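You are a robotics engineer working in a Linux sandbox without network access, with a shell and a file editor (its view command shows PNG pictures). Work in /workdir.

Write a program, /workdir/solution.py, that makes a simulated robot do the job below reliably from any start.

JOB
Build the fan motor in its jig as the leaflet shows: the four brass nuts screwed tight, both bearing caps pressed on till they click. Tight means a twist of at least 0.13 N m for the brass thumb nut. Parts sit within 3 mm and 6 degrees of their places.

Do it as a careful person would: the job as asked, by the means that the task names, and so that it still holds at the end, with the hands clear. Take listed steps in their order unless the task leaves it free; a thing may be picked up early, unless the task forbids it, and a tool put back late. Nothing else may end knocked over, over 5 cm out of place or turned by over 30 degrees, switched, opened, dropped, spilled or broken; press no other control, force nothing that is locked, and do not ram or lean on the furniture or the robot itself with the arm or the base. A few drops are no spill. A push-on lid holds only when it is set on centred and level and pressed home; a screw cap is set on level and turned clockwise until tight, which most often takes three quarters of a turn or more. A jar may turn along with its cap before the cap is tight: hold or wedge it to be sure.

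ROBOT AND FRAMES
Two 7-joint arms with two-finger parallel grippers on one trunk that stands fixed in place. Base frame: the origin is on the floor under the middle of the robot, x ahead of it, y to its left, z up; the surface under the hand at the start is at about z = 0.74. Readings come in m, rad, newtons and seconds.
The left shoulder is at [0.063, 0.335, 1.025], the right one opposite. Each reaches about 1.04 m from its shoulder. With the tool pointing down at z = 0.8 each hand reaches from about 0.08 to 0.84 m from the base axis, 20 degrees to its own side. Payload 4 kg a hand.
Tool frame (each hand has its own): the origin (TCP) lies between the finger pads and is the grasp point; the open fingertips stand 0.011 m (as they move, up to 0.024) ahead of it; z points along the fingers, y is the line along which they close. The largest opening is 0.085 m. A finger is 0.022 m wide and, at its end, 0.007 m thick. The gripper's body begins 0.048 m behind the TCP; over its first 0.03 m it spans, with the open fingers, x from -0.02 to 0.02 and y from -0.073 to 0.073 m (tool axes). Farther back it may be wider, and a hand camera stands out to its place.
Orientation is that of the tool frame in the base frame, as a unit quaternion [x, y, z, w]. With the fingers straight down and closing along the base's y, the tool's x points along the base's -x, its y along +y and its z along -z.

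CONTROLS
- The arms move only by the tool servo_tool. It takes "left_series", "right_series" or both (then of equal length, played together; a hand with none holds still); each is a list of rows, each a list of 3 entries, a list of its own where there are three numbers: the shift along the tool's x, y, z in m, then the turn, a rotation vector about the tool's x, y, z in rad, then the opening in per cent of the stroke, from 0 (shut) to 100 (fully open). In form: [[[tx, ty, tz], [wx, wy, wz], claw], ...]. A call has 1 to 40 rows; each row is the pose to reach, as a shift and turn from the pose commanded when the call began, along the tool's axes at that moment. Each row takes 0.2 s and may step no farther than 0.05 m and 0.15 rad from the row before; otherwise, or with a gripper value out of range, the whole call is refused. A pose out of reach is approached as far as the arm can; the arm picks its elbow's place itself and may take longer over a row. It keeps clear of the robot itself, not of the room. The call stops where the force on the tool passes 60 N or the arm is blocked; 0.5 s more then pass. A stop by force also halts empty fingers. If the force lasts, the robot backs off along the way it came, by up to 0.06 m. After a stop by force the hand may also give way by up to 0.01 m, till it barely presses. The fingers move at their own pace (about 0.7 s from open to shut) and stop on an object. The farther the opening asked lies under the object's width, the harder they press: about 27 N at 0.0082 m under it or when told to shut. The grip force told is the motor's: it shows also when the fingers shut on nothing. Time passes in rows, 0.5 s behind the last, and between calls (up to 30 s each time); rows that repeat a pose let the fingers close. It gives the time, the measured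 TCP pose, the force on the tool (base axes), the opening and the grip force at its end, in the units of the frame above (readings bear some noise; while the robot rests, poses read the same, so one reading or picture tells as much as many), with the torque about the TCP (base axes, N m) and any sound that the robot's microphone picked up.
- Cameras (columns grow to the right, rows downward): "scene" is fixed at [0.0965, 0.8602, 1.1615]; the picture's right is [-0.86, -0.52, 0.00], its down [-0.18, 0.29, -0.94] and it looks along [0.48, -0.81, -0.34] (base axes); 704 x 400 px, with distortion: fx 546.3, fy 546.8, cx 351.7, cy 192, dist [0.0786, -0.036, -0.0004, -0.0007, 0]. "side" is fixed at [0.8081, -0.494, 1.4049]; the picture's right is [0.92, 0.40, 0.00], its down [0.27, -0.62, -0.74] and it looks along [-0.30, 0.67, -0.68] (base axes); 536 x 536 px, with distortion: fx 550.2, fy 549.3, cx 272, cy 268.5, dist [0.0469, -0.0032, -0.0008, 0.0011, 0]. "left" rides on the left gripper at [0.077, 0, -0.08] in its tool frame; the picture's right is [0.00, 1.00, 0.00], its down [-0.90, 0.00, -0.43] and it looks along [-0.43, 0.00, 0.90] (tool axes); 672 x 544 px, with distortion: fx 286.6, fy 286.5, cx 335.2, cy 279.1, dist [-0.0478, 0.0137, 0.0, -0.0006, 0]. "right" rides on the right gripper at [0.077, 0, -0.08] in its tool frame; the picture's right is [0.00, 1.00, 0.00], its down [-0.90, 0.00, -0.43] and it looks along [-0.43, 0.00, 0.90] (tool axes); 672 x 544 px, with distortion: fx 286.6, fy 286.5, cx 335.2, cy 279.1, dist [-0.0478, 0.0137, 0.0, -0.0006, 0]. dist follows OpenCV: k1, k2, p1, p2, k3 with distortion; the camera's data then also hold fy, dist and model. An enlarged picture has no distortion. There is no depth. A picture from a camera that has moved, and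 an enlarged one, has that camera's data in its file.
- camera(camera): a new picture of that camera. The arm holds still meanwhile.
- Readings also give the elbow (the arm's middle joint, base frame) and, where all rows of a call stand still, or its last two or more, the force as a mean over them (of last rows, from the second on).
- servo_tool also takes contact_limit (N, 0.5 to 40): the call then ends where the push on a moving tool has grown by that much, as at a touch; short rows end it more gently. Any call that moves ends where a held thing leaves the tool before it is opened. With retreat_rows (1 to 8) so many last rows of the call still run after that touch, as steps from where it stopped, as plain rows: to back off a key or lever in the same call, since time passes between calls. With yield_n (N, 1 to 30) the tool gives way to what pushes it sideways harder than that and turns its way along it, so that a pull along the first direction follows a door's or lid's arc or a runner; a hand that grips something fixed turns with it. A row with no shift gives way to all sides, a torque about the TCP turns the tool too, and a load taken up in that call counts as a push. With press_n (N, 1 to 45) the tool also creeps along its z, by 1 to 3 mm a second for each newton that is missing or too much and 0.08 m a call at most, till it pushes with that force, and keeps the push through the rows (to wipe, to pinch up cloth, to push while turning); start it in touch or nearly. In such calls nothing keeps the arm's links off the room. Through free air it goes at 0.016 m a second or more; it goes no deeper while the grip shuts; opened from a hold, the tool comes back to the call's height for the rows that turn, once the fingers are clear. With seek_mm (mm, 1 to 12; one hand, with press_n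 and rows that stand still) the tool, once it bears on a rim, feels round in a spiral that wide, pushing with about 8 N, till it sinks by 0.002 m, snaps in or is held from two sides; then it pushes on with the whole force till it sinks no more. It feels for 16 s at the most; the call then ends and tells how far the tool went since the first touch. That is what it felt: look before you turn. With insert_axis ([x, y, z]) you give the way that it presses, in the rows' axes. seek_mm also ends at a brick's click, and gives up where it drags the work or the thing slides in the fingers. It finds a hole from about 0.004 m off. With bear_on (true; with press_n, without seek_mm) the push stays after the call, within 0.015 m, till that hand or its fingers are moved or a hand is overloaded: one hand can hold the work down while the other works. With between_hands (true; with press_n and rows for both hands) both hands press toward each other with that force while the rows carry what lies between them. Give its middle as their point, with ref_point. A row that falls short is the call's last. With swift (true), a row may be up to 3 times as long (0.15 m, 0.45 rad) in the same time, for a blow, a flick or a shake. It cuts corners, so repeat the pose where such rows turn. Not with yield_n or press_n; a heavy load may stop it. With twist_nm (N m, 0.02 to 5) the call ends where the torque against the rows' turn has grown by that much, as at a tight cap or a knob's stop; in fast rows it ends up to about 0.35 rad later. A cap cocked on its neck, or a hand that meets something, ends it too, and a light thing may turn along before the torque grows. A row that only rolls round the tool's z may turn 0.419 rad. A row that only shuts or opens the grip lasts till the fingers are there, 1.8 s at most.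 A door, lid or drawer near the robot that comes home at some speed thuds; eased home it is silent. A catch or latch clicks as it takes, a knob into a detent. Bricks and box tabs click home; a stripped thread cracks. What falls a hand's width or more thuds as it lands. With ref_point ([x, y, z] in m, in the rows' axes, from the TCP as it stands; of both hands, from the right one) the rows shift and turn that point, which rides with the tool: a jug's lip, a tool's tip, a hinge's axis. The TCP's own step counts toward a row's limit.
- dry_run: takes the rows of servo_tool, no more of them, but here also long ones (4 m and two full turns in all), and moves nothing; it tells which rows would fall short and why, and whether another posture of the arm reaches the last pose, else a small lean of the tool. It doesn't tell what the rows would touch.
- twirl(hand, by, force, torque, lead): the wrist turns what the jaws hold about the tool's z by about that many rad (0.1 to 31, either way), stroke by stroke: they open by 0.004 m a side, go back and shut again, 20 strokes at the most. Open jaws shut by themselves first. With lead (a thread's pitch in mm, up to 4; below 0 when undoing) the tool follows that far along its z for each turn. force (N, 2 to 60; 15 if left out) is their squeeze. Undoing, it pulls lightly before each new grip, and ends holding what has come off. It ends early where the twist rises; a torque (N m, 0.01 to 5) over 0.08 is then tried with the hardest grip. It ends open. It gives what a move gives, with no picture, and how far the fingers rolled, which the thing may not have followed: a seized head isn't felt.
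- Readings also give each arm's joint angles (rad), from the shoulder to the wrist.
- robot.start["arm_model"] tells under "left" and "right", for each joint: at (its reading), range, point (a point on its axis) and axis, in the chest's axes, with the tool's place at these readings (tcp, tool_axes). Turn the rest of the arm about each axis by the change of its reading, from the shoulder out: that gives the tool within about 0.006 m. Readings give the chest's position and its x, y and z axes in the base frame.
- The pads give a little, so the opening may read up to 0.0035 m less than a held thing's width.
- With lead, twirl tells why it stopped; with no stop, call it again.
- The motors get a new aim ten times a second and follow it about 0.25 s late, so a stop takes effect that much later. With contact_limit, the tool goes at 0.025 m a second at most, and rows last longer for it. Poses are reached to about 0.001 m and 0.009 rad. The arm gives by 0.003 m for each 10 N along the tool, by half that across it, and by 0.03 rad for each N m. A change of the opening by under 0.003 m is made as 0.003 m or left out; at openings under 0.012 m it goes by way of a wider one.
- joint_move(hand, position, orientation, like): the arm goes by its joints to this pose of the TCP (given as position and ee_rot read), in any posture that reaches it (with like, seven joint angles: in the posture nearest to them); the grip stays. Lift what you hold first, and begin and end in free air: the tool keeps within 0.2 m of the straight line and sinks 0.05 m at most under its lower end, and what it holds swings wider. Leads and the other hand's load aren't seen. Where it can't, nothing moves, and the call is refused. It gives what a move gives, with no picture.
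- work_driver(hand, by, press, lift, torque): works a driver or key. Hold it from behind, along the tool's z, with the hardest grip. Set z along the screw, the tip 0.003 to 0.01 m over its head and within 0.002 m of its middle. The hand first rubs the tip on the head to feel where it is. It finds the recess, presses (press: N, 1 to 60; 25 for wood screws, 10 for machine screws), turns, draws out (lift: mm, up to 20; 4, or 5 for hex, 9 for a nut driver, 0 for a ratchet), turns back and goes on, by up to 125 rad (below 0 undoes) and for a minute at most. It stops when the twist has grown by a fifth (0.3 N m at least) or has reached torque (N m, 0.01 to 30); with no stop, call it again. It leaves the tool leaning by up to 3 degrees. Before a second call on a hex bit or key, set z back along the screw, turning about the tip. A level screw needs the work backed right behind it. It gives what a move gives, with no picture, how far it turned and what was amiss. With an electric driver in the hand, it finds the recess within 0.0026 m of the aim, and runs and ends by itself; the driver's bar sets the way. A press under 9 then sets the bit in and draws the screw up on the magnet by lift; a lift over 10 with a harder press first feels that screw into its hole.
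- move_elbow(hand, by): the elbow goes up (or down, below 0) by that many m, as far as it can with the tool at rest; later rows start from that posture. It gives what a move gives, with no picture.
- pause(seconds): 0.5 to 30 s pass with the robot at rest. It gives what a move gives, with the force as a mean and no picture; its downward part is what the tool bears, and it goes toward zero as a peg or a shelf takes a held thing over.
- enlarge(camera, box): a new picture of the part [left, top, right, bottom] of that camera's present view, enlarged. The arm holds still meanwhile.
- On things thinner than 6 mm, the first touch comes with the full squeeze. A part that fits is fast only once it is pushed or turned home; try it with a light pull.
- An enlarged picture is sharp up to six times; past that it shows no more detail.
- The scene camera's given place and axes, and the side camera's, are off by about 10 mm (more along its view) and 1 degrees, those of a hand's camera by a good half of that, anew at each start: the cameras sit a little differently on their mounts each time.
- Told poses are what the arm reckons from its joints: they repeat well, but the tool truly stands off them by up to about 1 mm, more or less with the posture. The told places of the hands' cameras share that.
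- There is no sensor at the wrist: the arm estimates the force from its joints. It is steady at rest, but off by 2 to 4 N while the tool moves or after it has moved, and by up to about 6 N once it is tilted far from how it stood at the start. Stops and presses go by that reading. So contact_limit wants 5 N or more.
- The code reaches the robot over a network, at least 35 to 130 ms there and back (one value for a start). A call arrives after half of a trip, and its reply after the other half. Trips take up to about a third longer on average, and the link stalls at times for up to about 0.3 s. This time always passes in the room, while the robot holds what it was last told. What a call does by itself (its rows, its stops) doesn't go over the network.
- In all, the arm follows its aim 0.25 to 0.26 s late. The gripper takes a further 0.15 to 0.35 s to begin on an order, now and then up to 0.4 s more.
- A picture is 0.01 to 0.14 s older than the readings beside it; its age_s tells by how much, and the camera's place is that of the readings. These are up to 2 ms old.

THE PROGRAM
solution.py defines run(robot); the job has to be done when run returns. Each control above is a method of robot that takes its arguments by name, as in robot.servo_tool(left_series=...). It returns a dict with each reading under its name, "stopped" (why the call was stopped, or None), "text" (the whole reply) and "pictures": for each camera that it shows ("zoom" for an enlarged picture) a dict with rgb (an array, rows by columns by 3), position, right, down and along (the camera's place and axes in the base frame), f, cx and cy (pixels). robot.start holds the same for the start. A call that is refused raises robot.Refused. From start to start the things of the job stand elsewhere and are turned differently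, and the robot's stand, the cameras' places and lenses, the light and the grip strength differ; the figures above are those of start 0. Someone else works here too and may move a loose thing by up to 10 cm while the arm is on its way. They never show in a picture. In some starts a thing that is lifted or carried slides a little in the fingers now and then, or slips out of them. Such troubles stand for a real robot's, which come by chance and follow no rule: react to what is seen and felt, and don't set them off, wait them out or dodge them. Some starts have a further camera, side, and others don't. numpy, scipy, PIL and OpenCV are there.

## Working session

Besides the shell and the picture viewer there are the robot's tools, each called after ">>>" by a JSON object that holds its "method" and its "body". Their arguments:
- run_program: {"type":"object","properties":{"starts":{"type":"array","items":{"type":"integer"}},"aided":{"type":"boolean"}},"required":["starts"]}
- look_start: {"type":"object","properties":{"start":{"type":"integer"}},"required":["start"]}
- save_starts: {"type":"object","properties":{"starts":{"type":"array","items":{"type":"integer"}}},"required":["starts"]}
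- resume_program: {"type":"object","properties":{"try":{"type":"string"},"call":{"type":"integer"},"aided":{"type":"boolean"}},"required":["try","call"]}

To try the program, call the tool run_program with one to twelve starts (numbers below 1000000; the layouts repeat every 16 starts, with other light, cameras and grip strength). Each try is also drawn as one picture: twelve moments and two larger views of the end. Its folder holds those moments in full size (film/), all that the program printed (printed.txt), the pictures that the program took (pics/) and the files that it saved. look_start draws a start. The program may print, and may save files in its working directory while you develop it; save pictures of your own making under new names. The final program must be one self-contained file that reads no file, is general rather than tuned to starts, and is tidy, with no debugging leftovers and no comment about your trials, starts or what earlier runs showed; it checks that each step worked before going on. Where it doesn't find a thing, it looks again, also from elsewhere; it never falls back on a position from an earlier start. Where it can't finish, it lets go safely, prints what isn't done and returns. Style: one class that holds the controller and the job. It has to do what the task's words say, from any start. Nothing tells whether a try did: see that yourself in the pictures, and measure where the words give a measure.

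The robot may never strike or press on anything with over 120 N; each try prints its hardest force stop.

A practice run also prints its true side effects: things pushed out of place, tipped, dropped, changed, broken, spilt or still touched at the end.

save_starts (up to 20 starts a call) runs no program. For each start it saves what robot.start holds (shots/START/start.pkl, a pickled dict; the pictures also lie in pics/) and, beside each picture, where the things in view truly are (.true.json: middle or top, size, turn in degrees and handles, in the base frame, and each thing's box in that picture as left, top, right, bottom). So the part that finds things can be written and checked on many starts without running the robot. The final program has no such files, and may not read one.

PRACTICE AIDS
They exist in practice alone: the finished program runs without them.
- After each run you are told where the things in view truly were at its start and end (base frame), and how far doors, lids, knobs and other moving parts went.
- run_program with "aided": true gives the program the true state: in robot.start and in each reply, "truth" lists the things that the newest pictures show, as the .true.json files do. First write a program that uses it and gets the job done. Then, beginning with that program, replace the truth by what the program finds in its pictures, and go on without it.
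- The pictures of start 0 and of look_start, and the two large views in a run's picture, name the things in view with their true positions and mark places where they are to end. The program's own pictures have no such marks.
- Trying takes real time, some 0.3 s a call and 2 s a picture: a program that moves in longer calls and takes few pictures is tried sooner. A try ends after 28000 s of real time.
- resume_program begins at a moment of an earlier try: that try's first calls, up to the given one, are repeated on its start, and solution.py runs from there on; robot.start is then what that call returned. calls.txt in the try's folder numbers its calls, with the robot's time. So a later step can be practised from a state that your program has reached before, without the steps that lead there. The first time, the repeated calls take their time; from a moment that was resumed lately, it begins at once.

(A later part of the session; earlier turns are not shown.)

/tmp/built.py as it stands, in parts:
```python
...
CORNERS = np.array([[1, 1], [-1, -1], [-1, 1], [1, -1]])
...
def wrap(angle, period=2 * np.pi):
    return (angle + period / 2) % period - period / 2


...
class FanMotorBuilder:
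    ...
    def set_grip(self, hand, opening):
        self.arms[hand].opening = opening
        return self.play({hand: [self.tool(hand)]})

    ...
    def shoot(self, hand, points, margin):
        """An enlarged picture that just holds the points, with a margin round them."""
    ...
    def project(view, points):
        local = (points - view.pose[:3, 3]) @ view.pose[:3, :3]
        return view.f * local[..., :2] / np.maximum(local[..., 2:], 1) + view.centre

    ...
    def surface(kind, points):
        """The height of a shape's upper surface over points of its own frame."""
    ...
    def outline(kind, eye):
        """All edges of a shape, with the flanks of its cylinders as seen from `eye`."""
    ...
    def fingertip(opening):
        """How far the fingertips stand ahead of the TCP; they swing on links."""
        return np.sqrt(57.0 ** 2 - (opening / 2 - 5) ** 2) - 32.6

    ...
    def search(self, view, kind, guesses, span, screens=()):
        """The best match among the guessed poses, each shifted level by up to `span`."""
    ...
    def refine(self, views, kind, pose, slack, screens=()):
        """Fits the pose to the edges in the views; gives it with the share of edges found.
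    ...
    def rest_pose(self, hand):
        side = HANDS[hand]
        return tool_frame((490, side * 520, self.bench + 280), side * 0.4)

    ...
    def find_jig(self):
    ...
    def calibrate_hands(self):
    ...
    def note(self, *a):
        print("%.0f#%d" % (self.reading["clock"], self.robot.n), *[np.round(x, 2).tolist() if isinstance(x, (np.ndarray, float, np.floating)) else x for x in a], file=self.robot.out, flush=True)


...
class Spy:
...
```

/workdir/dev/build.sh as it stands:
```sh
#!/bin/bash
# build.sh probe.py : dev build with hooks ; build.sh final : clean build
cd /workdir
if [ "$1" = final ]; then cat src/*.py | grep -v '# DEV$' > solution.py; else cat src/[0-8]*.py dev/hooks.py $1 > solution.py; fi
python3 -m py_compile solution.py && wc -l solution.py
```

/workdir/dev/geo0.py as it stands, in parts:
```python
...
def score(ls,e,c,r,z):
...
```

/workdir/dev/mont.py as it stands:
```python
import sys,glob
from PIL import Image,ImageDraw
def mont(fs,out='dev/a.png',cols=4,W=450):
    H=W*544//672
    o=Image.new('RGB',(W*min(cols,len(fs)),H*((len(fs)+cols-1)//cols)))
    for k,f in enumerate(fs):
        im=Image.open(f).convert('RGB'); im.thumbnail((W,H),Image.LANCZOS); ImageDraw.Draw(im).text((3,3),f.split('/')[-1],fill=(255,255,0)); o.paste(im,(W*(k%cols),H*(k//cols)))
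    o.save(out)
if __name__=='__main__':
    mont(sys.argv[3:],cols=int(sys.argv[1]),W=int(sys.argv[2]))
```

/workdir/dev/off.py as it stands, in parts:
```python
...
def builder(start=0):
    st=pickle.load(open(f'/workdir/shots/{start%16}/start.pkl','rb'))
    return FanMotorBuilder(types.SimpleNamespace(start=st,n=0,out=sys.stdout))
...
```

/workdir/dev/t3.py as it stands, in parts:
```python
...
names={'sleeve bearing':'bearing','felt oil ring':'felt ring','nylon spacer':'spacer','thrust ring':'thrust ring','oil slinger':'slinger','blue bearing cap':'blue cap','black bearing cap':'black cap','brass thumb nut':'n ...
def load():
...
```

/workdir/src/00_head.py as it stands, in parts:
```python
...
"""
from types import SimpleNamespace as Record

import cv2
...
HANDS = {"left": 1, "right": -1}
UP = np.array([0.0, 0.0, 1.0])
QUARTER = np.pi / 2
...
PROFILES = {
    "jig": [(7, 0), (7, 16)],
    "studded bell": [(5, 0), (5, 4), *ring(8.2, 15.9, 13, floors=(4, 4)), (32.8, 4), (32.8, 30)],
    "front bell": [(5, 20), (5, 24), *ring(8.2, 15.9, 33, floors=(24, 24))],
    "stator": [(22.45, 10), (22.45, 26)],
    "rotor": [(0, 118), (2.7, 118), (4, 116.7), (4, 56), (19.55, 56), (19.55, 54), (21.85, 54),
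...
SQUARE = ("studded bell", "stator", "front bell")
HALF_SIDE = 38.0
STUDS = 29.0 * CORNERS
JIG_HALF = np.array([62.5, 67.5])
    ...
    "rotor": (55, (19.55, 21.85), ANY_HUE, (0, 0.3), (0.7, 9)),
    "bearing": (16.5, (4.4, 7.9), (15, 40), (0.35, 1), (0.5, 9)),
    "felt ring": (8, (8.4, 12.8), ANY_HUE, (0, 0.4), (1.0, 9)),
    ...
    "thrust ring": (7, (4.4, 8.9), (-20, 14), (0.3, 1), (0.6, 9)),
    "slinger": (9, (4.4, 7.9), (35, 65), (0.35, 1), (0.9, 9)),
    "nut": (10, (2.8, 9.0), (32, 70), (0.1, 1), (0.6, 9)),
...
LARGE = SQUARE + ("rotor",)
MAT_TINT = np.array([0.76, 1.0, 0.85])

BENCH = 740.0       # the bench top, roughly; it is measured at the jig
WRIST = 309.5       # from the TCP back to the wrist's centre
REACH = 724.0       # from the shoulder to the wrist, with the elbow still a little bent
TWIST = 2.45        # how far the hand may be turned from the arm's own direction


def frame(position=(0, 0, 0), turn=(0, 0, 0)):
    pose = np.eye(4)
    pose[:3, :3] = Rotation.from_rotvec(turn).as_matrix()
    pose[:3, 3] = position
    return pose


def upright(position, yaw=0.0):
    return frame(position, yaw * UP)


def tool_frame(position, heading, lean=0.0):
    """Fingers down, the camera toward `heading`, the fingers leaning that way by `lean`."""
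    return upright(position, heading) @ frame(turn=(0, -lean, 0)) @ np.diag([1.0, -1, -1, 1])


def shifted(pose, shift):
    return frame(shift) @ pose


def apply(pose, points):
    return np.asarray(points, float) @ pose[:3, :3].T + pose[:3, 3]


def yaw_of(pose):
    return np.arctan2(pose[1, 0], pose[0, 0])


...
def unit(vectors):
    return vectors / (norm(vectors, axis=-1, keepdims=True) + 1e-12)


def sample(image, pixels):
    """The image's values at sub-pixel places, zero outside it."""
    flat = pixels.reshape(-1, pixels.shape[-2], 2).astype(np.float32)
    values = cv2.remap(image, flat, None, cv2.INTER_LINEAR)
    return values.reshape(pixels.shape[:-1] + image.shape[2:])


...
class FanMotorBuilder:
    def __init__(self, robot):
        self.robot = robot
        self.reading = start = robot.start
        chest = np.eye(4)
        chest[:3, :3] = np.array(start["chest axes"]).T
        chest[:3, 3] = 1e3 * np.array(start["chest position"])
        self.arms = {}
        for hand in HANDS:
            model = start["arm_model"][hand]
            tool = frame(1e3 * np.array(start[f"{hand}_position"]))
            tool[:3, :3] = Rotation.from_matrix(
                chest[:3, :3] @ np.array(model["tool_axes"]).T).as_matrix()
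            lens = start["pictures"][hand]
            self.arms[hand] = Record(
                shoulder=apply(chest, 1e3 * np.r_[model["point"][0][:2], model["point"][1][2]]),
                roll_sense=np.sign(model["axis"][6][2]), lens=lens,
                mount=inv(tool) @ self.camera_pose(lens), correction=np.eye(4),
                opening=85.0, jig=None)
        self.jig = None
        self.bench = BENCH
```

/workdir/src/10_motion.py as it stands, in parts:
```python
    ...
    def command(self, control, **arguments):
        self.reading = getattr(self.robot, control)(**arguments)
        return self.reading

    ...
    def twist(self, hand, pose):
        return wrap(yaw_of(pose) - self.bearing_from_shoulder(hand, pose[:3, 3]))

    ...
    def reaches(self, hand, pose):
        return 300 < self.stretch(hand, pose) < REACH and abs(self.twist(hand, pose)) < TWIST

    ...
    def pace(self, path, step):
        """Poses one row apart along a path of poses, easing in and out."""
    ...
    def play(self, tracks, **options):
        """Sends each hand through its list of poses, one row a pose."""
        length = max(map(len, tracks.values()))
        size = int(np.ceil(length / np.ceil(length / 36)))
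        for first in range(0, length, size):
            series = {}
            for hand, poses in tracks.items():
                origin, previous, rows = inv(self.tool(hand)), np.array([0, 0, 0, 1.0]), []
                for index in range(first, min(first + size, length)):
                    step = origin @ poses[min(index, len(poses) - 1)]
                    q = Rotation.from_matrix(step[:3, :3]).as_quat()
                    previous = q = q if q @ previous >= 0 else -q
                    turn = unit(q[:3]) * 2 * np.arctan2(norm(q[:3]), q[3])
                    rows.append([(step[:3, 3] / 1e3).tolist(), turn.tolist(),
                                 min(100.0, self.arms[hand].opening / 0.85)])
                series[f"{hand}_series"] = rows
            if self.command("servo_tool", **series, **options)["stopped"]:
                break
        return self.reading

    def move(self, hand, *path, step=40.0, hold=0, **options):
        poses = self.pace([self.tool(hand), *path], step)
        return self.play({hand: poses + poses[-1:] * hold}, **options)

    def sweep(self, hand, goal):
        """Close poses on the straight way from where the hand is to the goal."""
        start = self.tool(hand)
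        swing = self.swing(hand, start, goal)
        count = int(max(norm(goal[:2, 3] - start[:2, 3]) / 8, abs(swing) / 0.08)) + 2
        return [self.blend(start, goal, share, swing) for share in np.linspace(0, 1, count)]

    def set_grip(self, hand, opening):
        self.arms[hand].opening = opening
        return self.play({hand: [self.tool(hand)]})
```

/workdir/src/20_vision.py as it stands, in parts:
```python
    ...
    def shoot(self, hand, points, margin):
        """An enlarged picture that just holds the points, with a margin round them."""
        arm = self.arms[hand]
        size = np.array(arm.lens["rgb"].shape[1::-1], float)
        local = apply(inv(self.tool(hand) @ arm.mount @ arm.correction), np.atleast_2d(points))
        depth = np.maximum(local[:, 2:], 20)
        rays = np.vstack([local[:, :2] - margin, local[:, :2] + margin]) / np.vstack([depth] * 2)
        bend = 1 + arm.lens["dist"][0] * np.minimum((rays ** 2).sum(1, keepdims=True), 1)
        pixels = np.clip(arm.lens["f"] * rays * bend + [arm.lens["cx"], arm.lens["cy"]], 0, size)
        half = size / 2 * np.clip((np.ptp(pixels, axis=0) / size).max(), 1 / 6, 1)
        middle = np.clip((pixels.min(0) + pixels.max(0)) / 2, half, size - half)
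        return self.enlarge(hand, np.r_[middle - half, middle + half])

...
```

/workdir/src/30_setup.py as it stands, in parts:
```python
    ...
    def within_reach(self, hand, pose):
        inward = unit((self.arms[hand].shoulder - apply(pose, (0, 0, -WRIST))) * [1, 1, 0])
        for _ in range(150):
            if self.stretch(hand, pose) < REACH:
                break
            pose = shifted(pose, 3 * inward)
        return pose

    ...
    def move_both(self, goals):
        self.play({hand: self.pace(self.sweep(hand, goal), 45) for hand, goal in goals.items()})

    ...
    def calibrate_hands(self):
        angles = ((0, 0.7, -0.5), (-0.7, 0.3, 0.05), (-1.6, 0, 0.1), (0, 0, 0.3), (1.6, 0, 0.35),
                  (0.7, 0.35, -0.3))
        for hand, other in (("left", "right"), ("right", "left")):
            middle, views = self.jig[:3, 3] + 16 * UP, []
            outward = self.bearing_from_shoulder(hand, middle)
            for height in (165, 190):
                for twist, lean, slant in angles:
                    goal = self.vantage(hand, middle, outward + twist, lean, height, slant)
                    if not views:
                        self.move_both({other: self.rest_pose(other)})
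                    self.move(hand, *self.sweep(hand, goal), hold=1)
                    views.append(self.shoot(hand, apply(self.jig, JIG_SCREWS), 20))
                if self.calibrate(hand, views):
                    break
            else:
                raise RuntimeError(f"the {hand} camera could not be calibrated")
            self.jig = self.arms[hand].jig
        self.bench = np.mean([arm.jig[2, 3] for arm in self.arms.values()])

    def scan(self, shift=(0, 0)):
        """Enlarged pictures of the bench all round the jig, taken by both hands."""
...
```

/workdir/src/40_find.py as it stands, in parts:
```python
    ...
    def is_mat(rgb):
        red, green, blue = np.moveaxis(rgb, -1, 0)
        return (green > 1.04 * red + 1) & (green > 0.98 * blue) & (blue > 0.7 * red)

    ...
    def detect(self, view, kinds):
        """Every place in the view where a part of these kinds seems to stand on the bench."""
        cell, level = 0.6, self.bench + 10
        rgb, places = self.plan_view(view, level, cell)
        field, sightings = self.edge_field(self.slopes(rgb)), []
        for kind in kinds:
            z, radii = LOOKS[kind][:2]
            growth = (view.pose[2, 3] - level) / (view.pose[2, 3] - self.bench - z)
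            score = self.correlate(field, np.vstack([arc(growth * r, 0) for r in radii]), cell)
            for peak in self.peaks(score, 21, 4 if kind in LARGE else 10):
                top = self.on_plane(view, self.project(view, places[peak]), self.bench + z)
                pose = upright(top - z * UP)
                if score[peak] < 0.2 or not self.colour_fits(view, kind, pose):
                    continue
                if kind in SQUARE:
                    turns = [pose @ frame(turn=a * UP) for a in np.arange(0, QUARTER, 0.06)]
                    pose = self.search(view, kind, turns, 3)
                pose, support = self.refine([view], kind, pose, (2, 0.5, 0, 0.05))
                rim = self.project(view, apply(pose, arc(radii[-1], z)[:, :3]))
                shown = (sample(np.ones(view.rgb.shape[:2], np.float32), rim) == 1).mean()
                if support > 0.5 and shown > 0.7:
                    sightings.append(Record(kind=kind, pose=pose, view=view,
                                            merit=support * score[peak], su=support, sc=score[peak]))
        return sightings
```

View /workdir/dev/a.png

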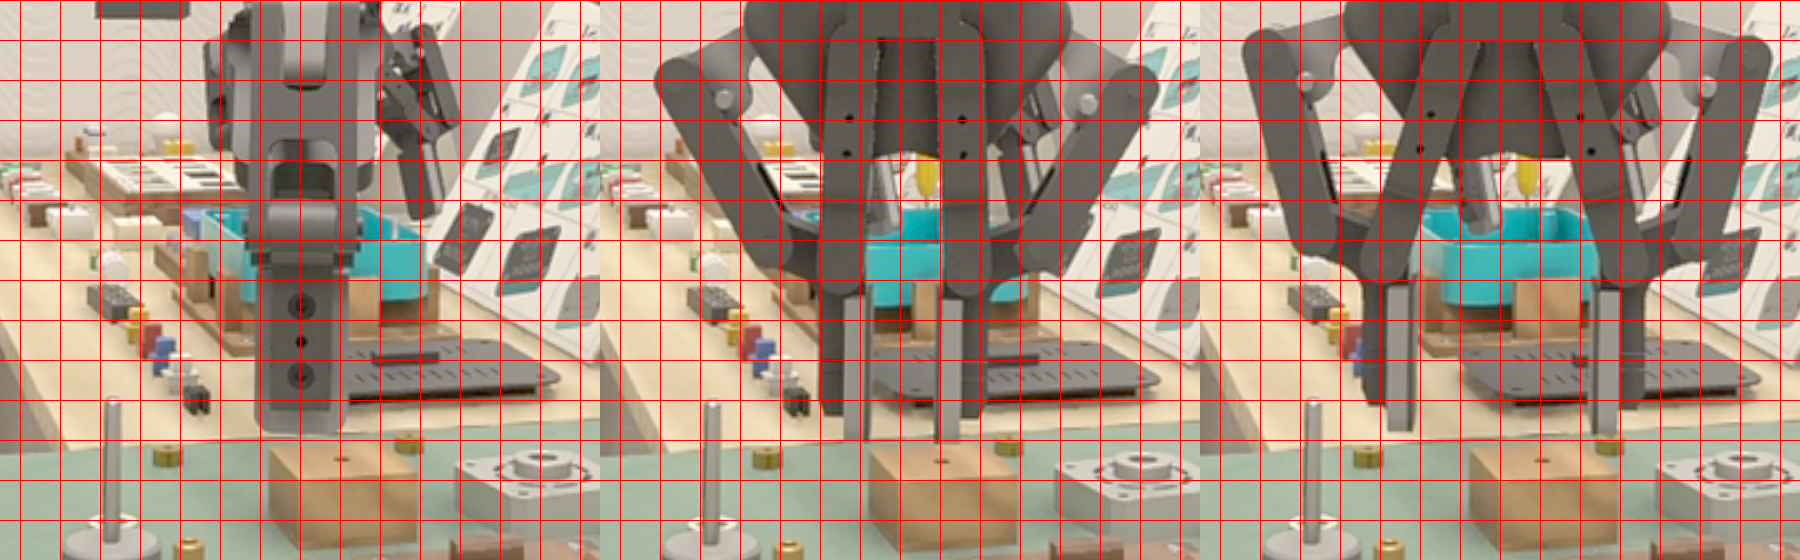

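```bash
cd /workdir && python3 - <<'E'
import re
def sub(f,a,b,n=1):
    s=open(f).read(); assert a in s,(f,a); open(f,'w').write(s.replace(a,b) if n==0 else s.replace(a,b,n))
sub('src/00_head.py','''MAT_TINT = np.array([0.76, 1.0, 0.85])
''','''MAT_TINT = np.array([0.76, 1.0, 0.85])

# How each part is taken: its width between the pads and the fingertips' height over its foot.
GRIPS = {
    "studded bell": (76, 14), "stator": (76, 10), "front bell": (76, 5), "rotor": (8, 80),
    "bearing": (16, 10), "felt ring": (25.8, 1.5), "blue cap": (31, 2.5), "black cap": (31, 2.5),
    "spacer": (14, 2), "thrust ring": (18, 1.5), "slinger": (16, 1.5), "nut": (18.5, 2.5),
}

# The leaflet's steps: the part, the shape that it is lined up with, its place in the jig, and
# the height of its foot where it first meets the motor.
STEPS = [Record(kind=kind, guide=guide, place=np.array(place, float), entry=entry)
         for kind, guide, place, entry in [
             ("studded bell", "jig", (0, 0, 16), 27),
             ("bearing", "studded bell", (0, 0, 20), 29),
             ("felt ring", "studded bell", (0, 0, 29), 37),
             ("blue cap", "studded bell", (0, 0, 29), 37),
             ("stator", "studded bell", (0, 0, 36), 86),
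             ("rotor", "stator", (0, 0, 3), 39),
             ("spacer", "rotor", (0, 0, 59), 121),
             ("thrust ring", "rotor", (0, 0, 69), 121),
             ("front bell", "stator", (0, 0, 62), 101),
             *[("nut", "front bell", (*stud, 86), 96) for stud in STUDS],
             ("bearing", "rotor", (0, 0, 86), 121),
             ("felt ring", "front bell", (0, 0, 95), 103),
             ("black cap", "rotor", (0, 0, 95), 113),
             ("slinger", "rotor", (0, 0, 105), 121)]]
''')
sub('src/00_head.py','''                opening=85.0, jig=None)
        self.jig = None
''','''                aim=self.tool(hand), opening=85.0, jig=None, mat=None)
        self.jig = None
        self.scenery = np.zeros((0, 3))
        self.loose, self.motor, self.held = [], [], None
''')
sub('src/10_motion.py','''                origin, previous, rows = inv(self.tool(hand)), np.array([0, 0, 0, 1.0]), []
                for index in range(first, min(first + size, length)):
                    step = origin @ poses[min(index, len(poses) - 1)]
''','''                arm = self.arms[hand]
                origin, previous, rows = inv(arm.aim), np.array([0, 0, 0, 1.0]), []
                for index in range(first, min(first + size, length)):
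                    arm.aim = poses[min(index, len(poses) - 1)]
                    step = origin @ arm.aim
''')
sub('src/10_motion.py','''                                 min(100.0, self.arms[hand].opening / 0.85)])
                series[f"{hand}_series"] = rows
            if self.command("servo_tool", **series, **options)["stopped"]:
                break
        return self.reading
''','''                                 min(100.0, arm.opening / 0.85)])
                series[f"{hand}_series"] = rows
            self.command("servo_tool", **series, **options)
            for hand in tracks:
                self.follow(hand)
            if self.reading["stopped"]:
                break
        return self.reading

    def follow(self, hand):
        """Keeps track of the commanded pose, round which the measured one wanders a little."""
        arm = self.arms[hand]
        gap = inv(arm.aim) @ self.tool(hand)
        shift, turn = gap[:3, 3], Rotation.from_matrix(gap[:3, :3]).as_rotvec()
        arm.aim = arm.aim @ frame(np.where(abs(shift) > 1.2, 1, 0.35) * shift,
                                  np.where(abs(turn) > 0.015, 1, 0.2) * turn)
''')
sub('src/10_motion.py','self.pace([self.tool(hand), *path], step)','self.pace([self.arms[hand].aim, *path], step)')
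sub('src/10_motion.py','        start = self.tool(hand)\n','        start = self.arms[hand].aim\n')
sub('src/10_motion.py','self.play({hand: [self.tool(hand)]})','self.play({hand: [self.arms[hand].aim]})')
sub('src/30_setup.py','''        self.play({hand: self.pace(self.sweep(hand, goal), 45) for hand, goal in goals.items()})''','''        self.play({hand: self.pace(self.sweep(hand, goal), 45) + [goal]
                   for hand, goal in goals.items()})''')
sub('src/30_setup.py','''for arm in self.arms.values()])
''','''for arm in self.arms.values()])
        self.motor = [Record(kind="jig", pose=self.jig)]
''')
sub('src/00_head.py','"bearing": (16.5, (4.4, 7.9), (15, 40), (0.35, 1), (0.5, 9))','"bearing": (16.5, (4.4, 7.9), (15, 65), (0.2, 1), (0.5, 9))')
sub('src/00_head.py','"slinger": (9, (4.4, 7.9), (35, 65), (0.35, 1), (0.9, 9))','"slinger": (9, (4.4, 7.9), (42, 65), (0.3, 1), (0.9, 9))')
sub('src/40_find.py',''', su=support, sc=score[peak]''','')
sub('src/40_find.py','support > 0.5 and','support > 0.6 and')
E
cat >> src/40_find.py <<'E'
    def register(self, views):
        """Brings the list of loose parts up to date with what the views show."""
        kinds = sorted({step.kind for step in STEPS[len(self.motor) - 1:]})
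        sightings = [seen for view in views for seen in self.detect(view, kinds)]
        parts = []
        for seen in sorted(sightings, key=lambda seen: (seen.kind not in LARGE, -seen.merit)):
            self.note("  seen", seen.kind, seen.pose[:2, 3], seen.merit)  # DEV
            parts.append(Record(kind=seen.kind, pose=seen.pose, merit=seen.merit))
        parts, self.loose = parts + self.loose, []
        for part in parts:
            if all(norm(part.pose[:2, 3] - other.pose[:2, 3]) > self.radius(other.kind) + 5
                   for other in self.loose + self.motor):
                self.loose.append(part)

    @staticmethod
    def radius(kind):
        if kind == "jig":
            return JIG_HALF[0]
        return HALF_SIDE if kind in SQUARE else PROFILES[kind][-1][0]

    @staticmethod
    def height(kind):
        return {"studded bell": 80, "stator": 36}.get(kind, max(z for _, z in PROFILES[kind]))

    def map_scenery(self, views):
        """Takes whatever is neither mat nor part for an obstacle; the leaflet leans away."""
        cell = 4.0
        x, y = np.meshgrid(np.arange(-340, 400, cell), np.arange(-560, 560, cell))
        places = np.dstack([x, y, 0 * x]) + self.jig[:3, 3]
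        free, taken = np.zeros((2,) + x.shape, bool)
        for view in views:
            mat = self.is_mat(cv2.GaussianBlur(view.rgb, (0, 0), 1.5)).astype(np.float32)
            other = 1 - mat
            for thing in self.motor + self.loose:
                points = self.hull(thing.kind)
                pixels = self.project(view, apply(thing.pose, np.r_[points, points * [1, 1, 0]]))
                shape = cv2.convexHull(pixels.clip(-5e3, 5e3).astype(np.int32))
                cv2.fillConvexPoly(other, shape, 0)
            free |= sample(mat, self.project(view, places)) > 0.5
            taken |= sample(other, self.project(view, places)) > 0.5
        taken = ndimage.binary_opening(taken & ~free, np.ones((3, 3)))
        slope = 1.75 * cell * ndimage.distance_transform_edt(~free)
        self.mat = places[free][::7]
        places[..., 2] += np.where(x > 100, slope.clip(0, 260), np.minimum(4 * slope, 48))
        self.scenery = places[taken]

    def survey(self, shift=(0, 0)):
        views = self.scan(shift)
        for hand, arm in self.arms.items():
            pixels = np.vstack([view.rgb[::4, ::4] for view in views if view.hand == hand])
            arm.mat = np.median(pixels[self.is_mat(pixels)], axis=0)
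        self.register(views)
        self.map_scenery(views)

E
cat > src/50_plan.py <<'E'
    # ------------------------------------------------------------------ room to move

    def hull(self, kind):
        """Points on the top and the edges of a shape; the tippy rotor gets a wider berth."""
        ticks = np.arange(-68, 69, 4.0)
        grid = np.stack(np.meshgrid(ticks, ticks), -1).reshape(-1, 2)
        top = np.c_[grid, self.surface(kind, grid)]
        points = np.vstack([top[top[:, 2] > 0], self.outline(kind, np.array([1e3, 0, 0]))[::2, :3]])
        return points + 3 * unit(points * [1, 1, 0]) if kind == "rotor" else points

    def obstacles(self, but=None):
        return np.vstack([self.scenery] + [apply(thing.pose, self.hull(thing.kind))
                                           for thing in self.motor + self.loose if thing is not but])

    def clearances(self, points, pose, opening):
        """How far the points keep from each section of the hand, from the pads to the camera."""
        pad, tip = opening / 2, self.fingertip(opening)
        back, front, inner, outer, end = np.array([
            (-11, 11, pad, pad + 7.3, tip), (-8, 8, pad, pad + 13.3, tip - 6),
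            (-19.5, 19.5, 0, pad + 13, tip - 36), (-14, 14, 0, pad + 30, tip - 40),
            (-14, 14, 0, min(pad + 43, 74), tip - 55), (-14, 14, 0, min(pad + 56, 74), tip - 72),
            (-55, 38, 0, 38, -78), (0, 98, 0, 16, -78)]).T[..., None]
        x, y, z = apply(inv(pose), points[norm(points[:, :2] - pose[:2, 3], axis=1) < 125]).T
        gaps = np.maximum.reduce([back - x, x - front, inner - abs(y), abs(y) - outer, z - end])
        return gaps.min(axis=1, initial=50)

    def grip(self, kind, lean):
        """The tool's pose in the frame of a part that it takes with this lean."""
        width, height = GRIPS[kind]
        offset = min(25 * np.tan(lean), 12 if kind in SQUARE else 6)
        crossing = (height + (11 - offset) * np.sin(lean)) * UP
        return tool_frame(crossing, 0, lean) @ frame((offset, 0, -self.fingertip(width)))

    def stance(self, hand, kind, pose, grip, points, gap, rise):
        """The best way round to hold a part at this pose, with a cost for crowding."""
        middle = apply(pose, (0, 0, min(self.height(kind), 50)))
        points = points[(norm(points[:, :2] - middle[:2], axis=1) < 140)
                        & (points[:, 2] > pose[2, 3] + GRIPS[kind][1] - 0.5)]
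        best = Record(cost=np.inf)
        for turn in np.arange(0, 6.28, QUARTER if kind in SQUARE else QUARTER / 8):
            turned = upright(pose[:3, 3], yaw_of(pose) + turn)
            tool = turned @ grip
            if not (self.reaches(hand, tool) and self.reaches(hand, shifted(tool, rise * UP))):
                continue
            room = self.clearances(points, tool, min(GRIPS[kind][0] + 2 * gap, 85))
            ray = unit((tool @ self.arms[hand].mount)[:3, 3] + 25 * UP - middle)
            along = (points - middle) @ ray
            hidden = ((along > 25) & (norm(np.cross(points - middle, ray), axis=1) < 9)).any()
            cost = ((np.maximum(7 - room, 0) ** 2).sum() / 16 + 20 * (room.min() < 0) + 2 * hidden
                    + 0.2 * self.twist(hand, tool) ** 2)
            if cost < best.cost:
                best = Record(cost=cost, pose=turned, tool=tool, hidden=hidden, room=room.min())
        return best

    def plan(self, part, goal, rise):
        """Chooses the hand and the grip with which to bring a loose part to the goal."""
        points, best = self.obstacles(but=part), Record(cost=np.inf)
        for lean in (0, 0.05, 0.1, 0.15, 0.21, 0.28, 0.36, 0.45, 0.55, 0.65):
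            for hand in HANDS:
                if 20 * lean >= best.cost:
                    return best
                grip = self.grip(part.kind, lean)
                pick = self.stance(hand, part.kind, part.pose, grip, points, 4.5, 50)
                place = self.stance(hand, part.kind, goal, grip, points, 2, rise)
                cost = 20 * lean + pick.cost + place.cost
                if cost < best.cost:
                    best = Record(cost=cost, hand=hand, lean=lean, grip=grip, pick=pick, place=place)
        return best

    def travel(self, hand, goal):
        """Takes the hand to the goal, or as low over it as is clear, passing over all things."""
        arm, points, margin = self.arms[hand], self.obstacles(), 15
        opening = max(arm.opening, self.width(hand))

        def room(pose):
            gap = self.clearances(points, pose, opening).min()
            if self.held:
                offsets = points - (pose @ self.held.pose)[:3, 3]
                size = self.radius(self.held.kind) * (1.31 if self.held.kind in SQUARE else 1)
                gap = min(gap, np.maximum(norm(offsets[:, :2], axis=1) - size, -offsets[:, 2]).min())
            return gap

        path = []
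        for pose in self.sweep(hand, goal):
            while (gap := room(pose)) < margin:
                pose = shifted(pose, max(margin - gap, 4) * UP)
            path.append(pose)
        heights = np.array([pose[2, 3] for pose in path])
        along = np.array([norm(pose[:2, 3] - goal[:2, 3]) for pose in path])
        crest = np.minimum(np.maximum.accumulate(heights), np.maximum.accumulate(heights[::-1])[::-1])
        crest = (crest - abs(along - along[:, None])).max(axis=1)
        path = [self.within_reach(hand, shifted(pose, lift * UP))
                for pose, lift in zip(path, crest - heights)]
        if heights[0] > arm.aim[2, 3] + 1:
            self.move(hand, path[0], step=30)
        return self.move(hand, *path, step=30 if self.held else 40, hold=1)

E
cat > dev/t8.py <<'E'
# planner on all layouts from truth
from t6 import *
def things(s):
    th={}
    for f in glob.glob(f'shots/{s%16}/pics/*.true.json'):
        for t in json.load(open(f))['things']: th[(t['name'],tuple(t['centre']))]=Record(kind=names[t['name']],pose=upright(np.r_[1e3*np.array(t['centre'][:2]),740],np.radians(t['yaw'])))
    return list(th.values())
# jig places read off the mosaic
J=[(228,157),(765,135),(1271,140),(1745,113),(318,398),(772,420),(1246,397),(1814,400),(293,747),(771,729),(1273,748),(1727,725),(292,1010),(806,1008),(1270,965),(1789,1028)]
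if __name__=='__main__':
 for s in range(16):
    b=builder(s); u,v=J[s]; jx,jy=950-(v-283*(s//4))*2.3,600-(u%500)*2.3
    b.jig=upright((jx,jy,740)); b.motor=[Record(kind='jig',pose=b.jig)]; b.loose=things(s)
    g=np.stack(np.meshgrid(np.arange(-30,31,4.),np.arange(-35,36,4.),[48]),-1).reshape(-1,3); b.scenery=g+(jx-35,jy-168,740)
    out=[]; t=time.time()
    for st in STEPS:
        goal=b.jig@frame(st.place); c=[p for p in b.loose if p.kind==st.kind]
        if c:
            pl,p=min(((b.plan(p,goal,max(st.entry,90 if st.kind=='rotor' else 60)-st.place[2]+20),p) for p in c),key=lambda t:t[0].cost); b.loose=[q for q in b.loose if q is not p]
            if pl.cost>4: out.append('%s %.0f'%(st.kind,pl.cost)+(' %s l%.2f r%.0f/%.0f%s'%(pl.hand[0],pl.lean,pl.pick.room,pl.place.room,'H'*int(pl.pick.hidden)) if pl.cost<1e9 else ''))
        b.motor.append(Record(kind=st.kind,pose=goal))
    print(s,round(jx),round(jy),'%.0fs'%(time.time()-t),' | '.join(out))
E
python3 dev/t8.py
```

```text
0 589 76 2s spacer 75 r l0.65 r-3/-2 | thrust ring 42 l l0.65 r9/-2 | front bell 45 l l0.65 r12/-3
1 640 -10 1s spacer 44 l l0.65 r29/-2 | thrust ring 42 r l0.65 r41/-2 | front bell 45 r l0.65 r3/-3
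2 628 -23 1s spacer 44 l l0.65 r4/-2 | thrust ring 42 l l0.65 r7/-2 | front bell 44 r l0.65 r8/-3 | nut 4 r l0.21 r15/6
3 690 36 1s spacer 50 r l0.45 r4/-4 | thrust ring 42 l l0.65 r50/-2 | front bell 45 l l0.65 r3/-3 | nut 4 r l0.21 r9/8 | nut 6 r l0.28 r50/8 | felt ring 36 l l0.28 r-5/7
4 686 -131 2s blue cap 42 l l0.28 r26/-3 | spacer 44 l l0.65 r50/-2 | thrust ring 42 r l0.65 r20/-2 | front bell 45 r l0.65 r16/-3 | nut 5 r l0.15 r2/8 | nut 31 r l0.05 r-2/6 | bearing 8 l l0.28 r50/3 | felt ring 36 r l0.00 r-4/7
5 635 -26 1s spacer 44 r l0.65 r50/-2 | thrust ring 42 r l0.65 r50/-2 | front bell 44 r l0.65 r11/-3 | bearing 6 r l0.21 r22/3
6 688 34 1s spacer 44 r l0.65 r50/-2 | thrust ring 42 l l0.65 r49/-2 | front bell 76 r l0.65 r-3/-3 | black cap 6 r l0.28 r50/5
7 681 -122 1s studded bell 6 l l0.28 r50/50 | spacer 44 l l0.65 r50/-2 | thrust ring 42 r l0.65 r22/-2 | front bell 44 r l0.65 r7/-3 | bearing 6 r l0.21 r10/3 | felt ring 11 r l0.55 r50/7
8 534 -74 1s spacer 44 r l0.65 r39/-2 | thrust ring 42 r l0.65 r12/-2 | front bell 45 r l0.65 r8/-3
9 575 -23 1s spacer 44 r l0.65 r41/-2 | thrust ring 42 l l0.65 r17/-2 | front bell 45 l l0.65 r28/-3
10 531 -28 1s spacer 44 l l0.65 r12/-2 | thrust ring 42 r l0.65 r18/-2 | front bell 45 r l0.65 r14/-3
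11 584 78 1s spacer 44 r l0.65 r15/-2 | thrust ring 42 r l0.65 r17/-2 | front bell 44 r l0.65 r42/-3
12 580 -72 1s spacer 44 r l0.65 r50/-2 | thrust ring 42 r l0.65 r50/-2 | front bell 45 r l0.65 r44/-3
13 584 -104 1s spacer 44 l l0.65 r32/-2 | thrust ring 42 r l0.65 r6/-2 | front bell 44 r l0.65 r28/-3
14 683 -21 1s spacer 44 l l0.65 r12/-2 | thrust ring 42 l l0.65 r29/-2 | front bell 45 r l0.65 r3/-3 | nut 6 r l0.28 r9/8
15 538 -65 1s spacer 44 r l0.65 r15/-2 | thrust ring 42 r l0.65 r48/-2 | front bell 45 r l0.65 r13/-3
```

```bash
cd /workdir && cat > dev/ed.py <<'E'
def sub(f,a,b,n=1):
    f='/workdir/'+f; s=open(f).read(); assert a in s,(f,a); open(f,'w').write(s.replace(a,b) if n==0 else s.replace(a,b,n))
E
cd dev && python3 - <<'E'
from ed import sub
sub('src/50_plan.py','''            (-19.5, 19.5, 0, pad + 13, tip - 36), (-14, 14, 0, pad + 30, tip - 40),
            (-14, 14, 0, min(pad + 43, 74), tip - 55), (-14, 14, 0, min(pad + 56, 74), tip - 72),
            (-55, 38, 0, 38, -78), (0, 98, 0, 16, -78)]).T[..., None]''','''            (-19.5, 19.5, pad, pad + 13, tip - 36), (-14, 14, pad, pad + 30, tip - 40),
            (-14, 14, 15, min(pad + 43, 74), tip - 55), (-14, 14, 0, min(pad + 56, 74), -48),
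            (-38, 38, 0, 38, -85), (-55, 98, 0, 16, -80)]).T[..., None]''')
sub('src/50_plan.py','''shape; the tippy rotor gets a wider berth."""''','''shape."""''')
sub('src/50_plan.py','''        points = np.vstack([top[top[:, 2] > 0], self.outline(kind, np.array([1e3, 0, 0]))[::2, :3]])
        return points + 3 * unit(points * [1, 1, 0]) if kind == "rotor" else points
''','''        return np.vstack([top[top[:, 2] > 0], self.outline(kind, np.array([1e3, 0, 0]))[::2, :3]])
''')
sub('src/50_plan.py','''        return np.vstack([self.scenery] + [apply(thing.pose, self.hull(thing.kind))
                                           for thing in self.motor + self.loose if thing is not but])
''','''        """Points on all that stands about; the loose rotor tips easily and gets a wider berth."""
        clouds = [self.scenery]
        for thing in self.motor + self.loose:
            points = self.hull(thing.kind)
            if thing.kind == "rotor" and thing in self.loose:
                points += 4 * unit(points * [1, 1, 0])
            if thing is not but:
                clouds.append(apply(thing.pose, points))
        return np.vstack(clouds)
''')
sub('src/00_head.py','''from types import SimpleNamespace as Record
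''','''from types import SimpleNamespace as Record
''')
sub('src/50_plan.py','thing in self.loose:\n                points','any(thing is part for part in self.loose):\n                points')
E
cd ..; python3 dev/t8.py
```

```text
0 589 76 1s spacer 14 l l0.21 r0/1
1 640 -10 1s 
2 628 -23 1s spacer 5 l l0.00 r6/2 | nut 4 r l0.21 r21/6
3 690 36 1s nut 4 r l0.21 r9/8 | nut 6 r l0.28 r50/8 | felt ring 10 l l0.28 r2/7
4 686 -131 2s blue cap 40 l l0.55 r26/-2 | nut 30 r l0.05 r-2/6 | bearing 6 l l0.28 r50/6 | felt ring 36 r l0.00 r-4/7
5 635 -26 1s bearing 4 r l0.21 r28/6
6 688 34 1s front bell 33 l l0.36 r-1/9 | black cap 6 r l0.28 r50/5
7 681 -122 1s studded bell 6 l l0.28 r50/50 | spacer 9 l l0.28 r50/2 | bearing 4 r l0.21 r16/6 | felt ring 11 r l0.55 r50/7
8 534 -74 1s 
9 575 -23 1s 
10 531 -28 1s 
11 584 78 1s 
12 580 -72 1s 
13 584 -104 1s 
14 683 -21 1s nut 6 r l0.28 r12/8
15 538 -65 1s 
```

```bash
cd /workdir && cat > src/60_handle.py <<'E'
    # ------------------------------------------------------------------ handling

    def span(self, kind, pose):
        """Points that frame a shape in a picture."""
        size = self.radius(kind)
        return apply(pose, [(*size * corner, z) for corner in CORNERS for z in (0, self.height(kind))])

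    def screens(self, view, but=None):
        found = [(thing.kind, thing.pose) for thing in self.motor if thing is not but]
        if self.held and self.held is not but:
            found.append((self.held.kind, view.tool @ self.held.pose))
        return found

    def locate(self, view, thing, span, slack=(2, 0.7, 0, 0.05)):
        screens = self.screens(view, but=thing)
        pose = self.search(view, thing.kind, [thing.pose], span, screens)
        pose, support = self.refine([view], thing.kind, pose, slack, screens)
        self.note("  locate", thing.kind, pose[:3, 3] - thing.pose[:3, 3], 1e3 * wrap(yaw_of(pose) - yaw_of(thing.pose)), support)  # DEV
        if support > 0.6:
            thing.pose = pose
        return support > 0.6

    def sight(self, hand, thing, span):
        return self.locate(self.shoot(hand, self.span(thing.kind, thing.pose), span), thing, span)

    def gauge(self, view):
        held = self.held
        guess = view.tool @ held.pose
        pose = self.search(view, held.kind, [guess], 3)
        pose, support = self.refine([view], held.kind, pose, (2, 0.7, 0.02, 0.05))
        self.note("  gauge", held.kind, (inv(guess) @ pose)[:3, 3], 1e3 * Rotation.from_matrix((inv(guess) @ pose)[:3, :3]).as_rotvec(), support)  # DEV
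        if support > 0.6:
            held.pose = inv(view.tool) @ pose
        return support > 0.6

    def engage(self, hand):
        for other in HANDS:
            if other != hand and norm((self.tool(other) - self.rest_pose(other))[:3, 3]) > 20:
                self.travel(other, self.rest_pose(other))

    def pick(self, part, plan):
        hand, kind = plan.hand, part.kind
        arm, width = self.arms[hand], GRIPS[kind][0]
        self.engage(hand)
        arm.opening = min(width + 9, 85)
        part.pose = plan.pick.pose
        self.travel(hand, shifted(plan.pick.tool, (self.height(kind) - GRIPS[kind][1] + 20) * UP))
        if not self.sight(hand, part, 8):
            return False
        tool = part.pose @ plan.grip
        self.move(hand, shifted(tool, (arm.aim[2, 3] - tool[2, 3]) * UP))
        self.move(hand, tool, step=5, contact_limit=7)
        self.set_grip(hand, 0)
        self.note("  gripped", kind, self.width(hand), self.reading[f"{hand}_grasp_force"])  # DEV
        self.loose = [other for other in self.loose if other is not part]
        self.held = Record(kind=kind, pose=inv(plan.grip))
        self.move(hand, shifted(arm.aim, 12 * UP), step=6, hold=1)
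        return self.gauge(self.shoot(hand, self.span(kind, self.tool(hand) @ self.held.pose), 5))

    def place(self, hand, step, plan):
        arm, held = self.arms[hand], self.held
        guide = next(thing for thing in self.motor if thing.kind == step.guide)
        goal = plan.place.pose
        over = step.entry - step.place[2]
        self.travel(hand, shifted(goal, (over + 15) * UP) @ inv(held.pose))
        view = self.shoot(hand, np.vstack([self.span(held.kind, pose) for pose in (self.tool(hand) @ held.pose, goal)]), 12)
        self.gauge(view)
        self.locate(view, guide, 3)
        goal[:2, 3] = apply(guide.pose, step.place * [1, 1, 0])[:2]
        self.move(hand, shifted(goal, ((arm.aim @ held.pose)[2, 3] - goal[2, 3]) * UP) @ inv(held.pose))
        self.move(hand, shifted(goal, (over + 3) * UP) @ inv(held.pose), step=5, contact_limit=7)
        self.move(hand, shifted(goal, -4 * UP) @ inv(held.pose), step=2.5, contact_limit=7)
        def depth(tag):
            self.note("  ", tag, (inv(goal) @ self.tool(hand) @ held.pose)[:3, 3], self.reading[f"{hand}_ft_force"], self.reading[f"{hand}_torque"], self.width(hand))
            return (inv(goal) @ self.tool(hand) @ held.pose)[2, 3]
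        depth("touch")
        axis = (-UP @ arm.aim[:3, :3]).tolist()
        self.play({hand: [arm.aim] * 8}, press_n=28 if "cap" in held.kind else 8, insert_axis=axis)
        if depth("pressed") > 3 and held.kind != "nut":
            self.play({hand: [arm.aim] * 8}, press_n=28 if "cap" in held.kind else 12, seek_mm=3, insert_axis=axis)
            depth("sought")
        if held.kind == "nut":
            for _ in range(3):
                self.command("twirl", hand=hand, by=25, lead=0.8, torque=0.17)
                self.note(self.reading["text"])
                depth("twirled")
                if self.reading["stopped"]:
                    break
            arm.aim = self.tool(hand)
        self.set_grip(hand, min(GRIPS[held.kind][0] + (9 if held.kind in LARGE else 5), 85))
        self.held = None
        self.move(hand, shifted(arm.aim, 15 * UP), step=5, hold=1)
        thing = Record(kind=held.kind, pose=upright(goal[:3, 3], yaw_of(self.jig)))
        self.motor.append(thing)
        return self.locate(self.shoot(hand, self.span(thing.kind, thing.pose), 10), thing, 4, (2, 3, 0.02, 0.05))

E
cat > dev/p2.py <<'E'
def run(robot):
    robot=Spy(robot); b=robot.b=FanMotorBuilder(robot)
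    b.find_jig(); b.calibrate_hands(); b.survey()
    b.note([p.kind for p in b.loose])
    for st in STEPS:
        goal=b.jig@frame(st.place)
        for k in range(2):
            c=[p for p in b.loose if p.kind==st.kind]
            pl,p=min(((b.plan(p,goal,max(st.entry,90 if st.kind=='rotor' else 60)-st.place[2]+20),p) for p in c),key=lambda t:t[0].cost)
            b.note('STEP',st.kind,pl.hand,pl.lean,pl.cost)
            if b.pick(p,pl): break
            if b.held: return
            b.move(pl.hand,shifted(b.tool(pl.hand),120*UP)); b.loose=[]; b.survey()
        else: return
        if not b.place(pl.hand,st,pl): b.note('NOT VERIFIED')
E
dev/build.sh dev/p2.py
```

```text
990 solution.py
```

>>> {"method": "run_program", "body": {"starts": [10], "aided": true}}

```text
start 10: the program ran to its end; ended at 170 s after 84 calls; force stops 0; side effects: mo felt1 is still touched; picture: runs/008_start10/film.png
truly, at the start (base frame, m): studded end bell middle [0.628, 0.123, 0.78], turned 99.0 degrees; front end bell middle [0.607, -0.174, 0.756], turned -63.0 degrees; sleeve bearing middle [0.405, -0.059, 0.748], turned -81.0 degrees; felt oil ring middle [0.364, 0.027, 0.744], turned -40.0 degrees; sleeve bearing middle [0.431, -0.103, 0.748], turned 53.0 degrees; felt oil ring middle [0.339, -0.202, 0.744], turned 118.0 degrees; wound stator middle [0.371, 0.216, 0.758], turned -91.0 degrees; motor rotor middle [0.612, -0.027, 0.799], turned -57.0 degrees; nylon spacer middle [0.521, 0.095, 0.745], turned -168.0 degrees; thrust ring middle [0.418, 0.043, 0.744], turned 117.0 degrees; oil slinger middle [0.503, 0.145, 0.744], turned 171.0 degrees; blue bearing cap middle [0.641, 0.261, 0.745], turned 155.0 degrees; black bearing cap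 middle [0.402, -0.201, 0.745], turned 110.0 degrees; brass thumb nut middle [0.331, -0.05, 0.745], turned -143.0 degrees; brass thumb nut middle [0.333, -0.114, 0.745], turned 132.0 degrees; brass thumb nut middle [0.352, -0.297, 0.745], turned 180.0 degrees
truly, at the end (base frame, m): studded end bell middle [0.529, -0.019, 0.796], turned 90.0 degrees; front end bell middle [0.607, -0.174, 0.756], turned -63.0 degrees; sleeve bearing middle [0.405, -0.059, 0.748], turned -81.0 degrees; felt oil ring middle [0.364, 0.027, 0.744], turned -40.0 degrees; sleeve bearing middle [0.529, -0.019, 0.768], turned 18.0 degrees; felt oil ring middle [0.339, -0.202, 0.756], turned 121.0 degrees; wound stator middle [0.371, 0.216, 0.758], turned -91.0 degrees; motor rotor middle [0.612, -0.027, 0.799], turned -57.0 degrees; nylon spacer middle [0.521, 0.095, 0.745], turned -168.0 degrees; thrust ring middle [0.418, 0.043, 0.744], turned 117.0 degrees; oil slinger middle [0.503, 0.145, 0.744], turned 171.0 degrees; blue bearing cap middle [0.641, 0.261, 0.745], turned 155.0 degrees; black bearing cap middle [0.402, -0.201, 0.745], turned 110.0 degrees; brass thumb nut middle [0.331, -0.05, 0.745], turned -143.0 degrees; brass thumb nut middle [0.333, -0.114, 0.745], turned 132.0 degrees; brass thumb nut middle [0.352, -0.297, 0.745], turned 180.0 degrees
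```

```bash
cd /workdir; grep -v seen runs/008_start10/log.txt | cut -c1-400; grep -c seen runs/008_start10/log.txt; python3 dev/mont.py 5 380 $(ls runs/008_start10/pics/*zoom.png | tail -10)
```

```text
41#16 calib left 6 [4.76, -1.77, 13.55] [-4.63, 4.8, -10.04] [530.02, -20.46, 740.17] 2.68 0.81
70#29 calib right 6 [3.38, -0.54, -9.32] [-2.58, 0.87, 11.45] [530.02, -20.86, 740.31] -3.56 0.32
81#39 ['studded bell', 'front bell', 'stator', 'rotor', 'felt ring', 'spacer', 'felt ring', 'slinger', 'nut', 'blue cap', 'thrust ring', 'nut', 'nut', 'nut', 'bearing', 'bearing', 'black cap']
81#39 STEP studded bell left 0 0.2
98#42   locate studded bell [-0.62, -0.03, 0.1] 1.53 0.9
110#46   gripped studded bell 75.9 43.2
111#48   gauge studded bell [2.8, -1.58, -0.36] [4.27, 3.56, 0.2] 0.84
115#50   gauge studded bell [0.01, 0.02, 0.0] [0.19, 0.03, -0.43] 0.83
115#50   locate jig [0.29, 0.41, -0.16] 4.71 0.47
   >#53 servo_tool {'stopped': "stopped in row 8 (left hand): the force on the tool changed by as much as was asked; the commanded pose now lies on the row's line, as far along as the tool got", 'stopped in row 8 (left hand)': "the force on the tool changed by as much as was asked; the commanded pose now lies on the row's line, as far along as the tool got"}
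122#53    touch [1.61, -0.7, -0.03] [3.1, -2.8, -1.0] [0.1, -0.1, -0.06] 75.9
124#54    pressed [1.55, -0.75, -0.23] [2.6, -1.8, 5.9] [0.23, 0.12, -0.09] 75.9
127#57   locate studded bell [-0.19, 0.68, -0.41] 3.51 0.85
127#57 STEP bearing right 0 0.07
136#61   locate bearing [-1.59, -0.63, -0.1] 0.0 0.9
141#64   gripped bearing 15.6 44.3
142#66   gauge bearing [-0.84, 0.84, 0.89] [-1.89, -0.29, -0.0] 0.72
145#68   gauge bearing [0.13, -0.05, 0.15] [-2.34, 0.85, 0.0] 0.76
145#68   locate studded bell [-0.46, 0.16, 0.41] 4.12 0.73
   >#71 servo_tool {'stopped': "stopped in row 4 (right hand): the force on the tool changed by as much as was asked; the commanded pose now lies on the row's line, as far along as the tool got", 'stopped in row 4 (right hand)': "the force on the tool changed by as much as was asked; the commanded pose now lies on the row's line, as far along as the tool got"}
151#71    touch [0.29, 0.26, 9.11] [-0.5, -0.7, -1.0] [0.13, -0.12, 0.21] 15.6
153#72    pressed [0.82, 0.63, 9.11] [-2.9, -1.7, 8.6] [0.09, -0.1, 0.2] 15.6
   >#73 servo_tool {'stopped': 'stopped in row 8 (right hand): it sank and bears again, or is held from two sides; the commanded pose is now the measured one', 'the right tool went since the first touch': [-0.0024, 0.0009, -0.009], 'stopped in row 8 (right hand)': 'it sank and bears again, or is held from two sides; the commanded pose is now the measured one'}
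157#73    sought [-1.82, 1.35, 0.01] [0.3, -2.2, 0.6] [0.12, 0.02, 0.33] 15.6
160#76   locate bearing [-0.49, 0.37, -0.28] 0.0 0.88
160#76 STEP felt ring right 0 1.69
165#79   locate felt ring [-2.22, -0.45, -0.38] 0.0 0.72
169#82   gripped felt ring 17.7 43.4
170#84   gauge felt ring [2.29, 0.61, 0.05] [-0.52, 10.88, 0.04] 0.23
38
```

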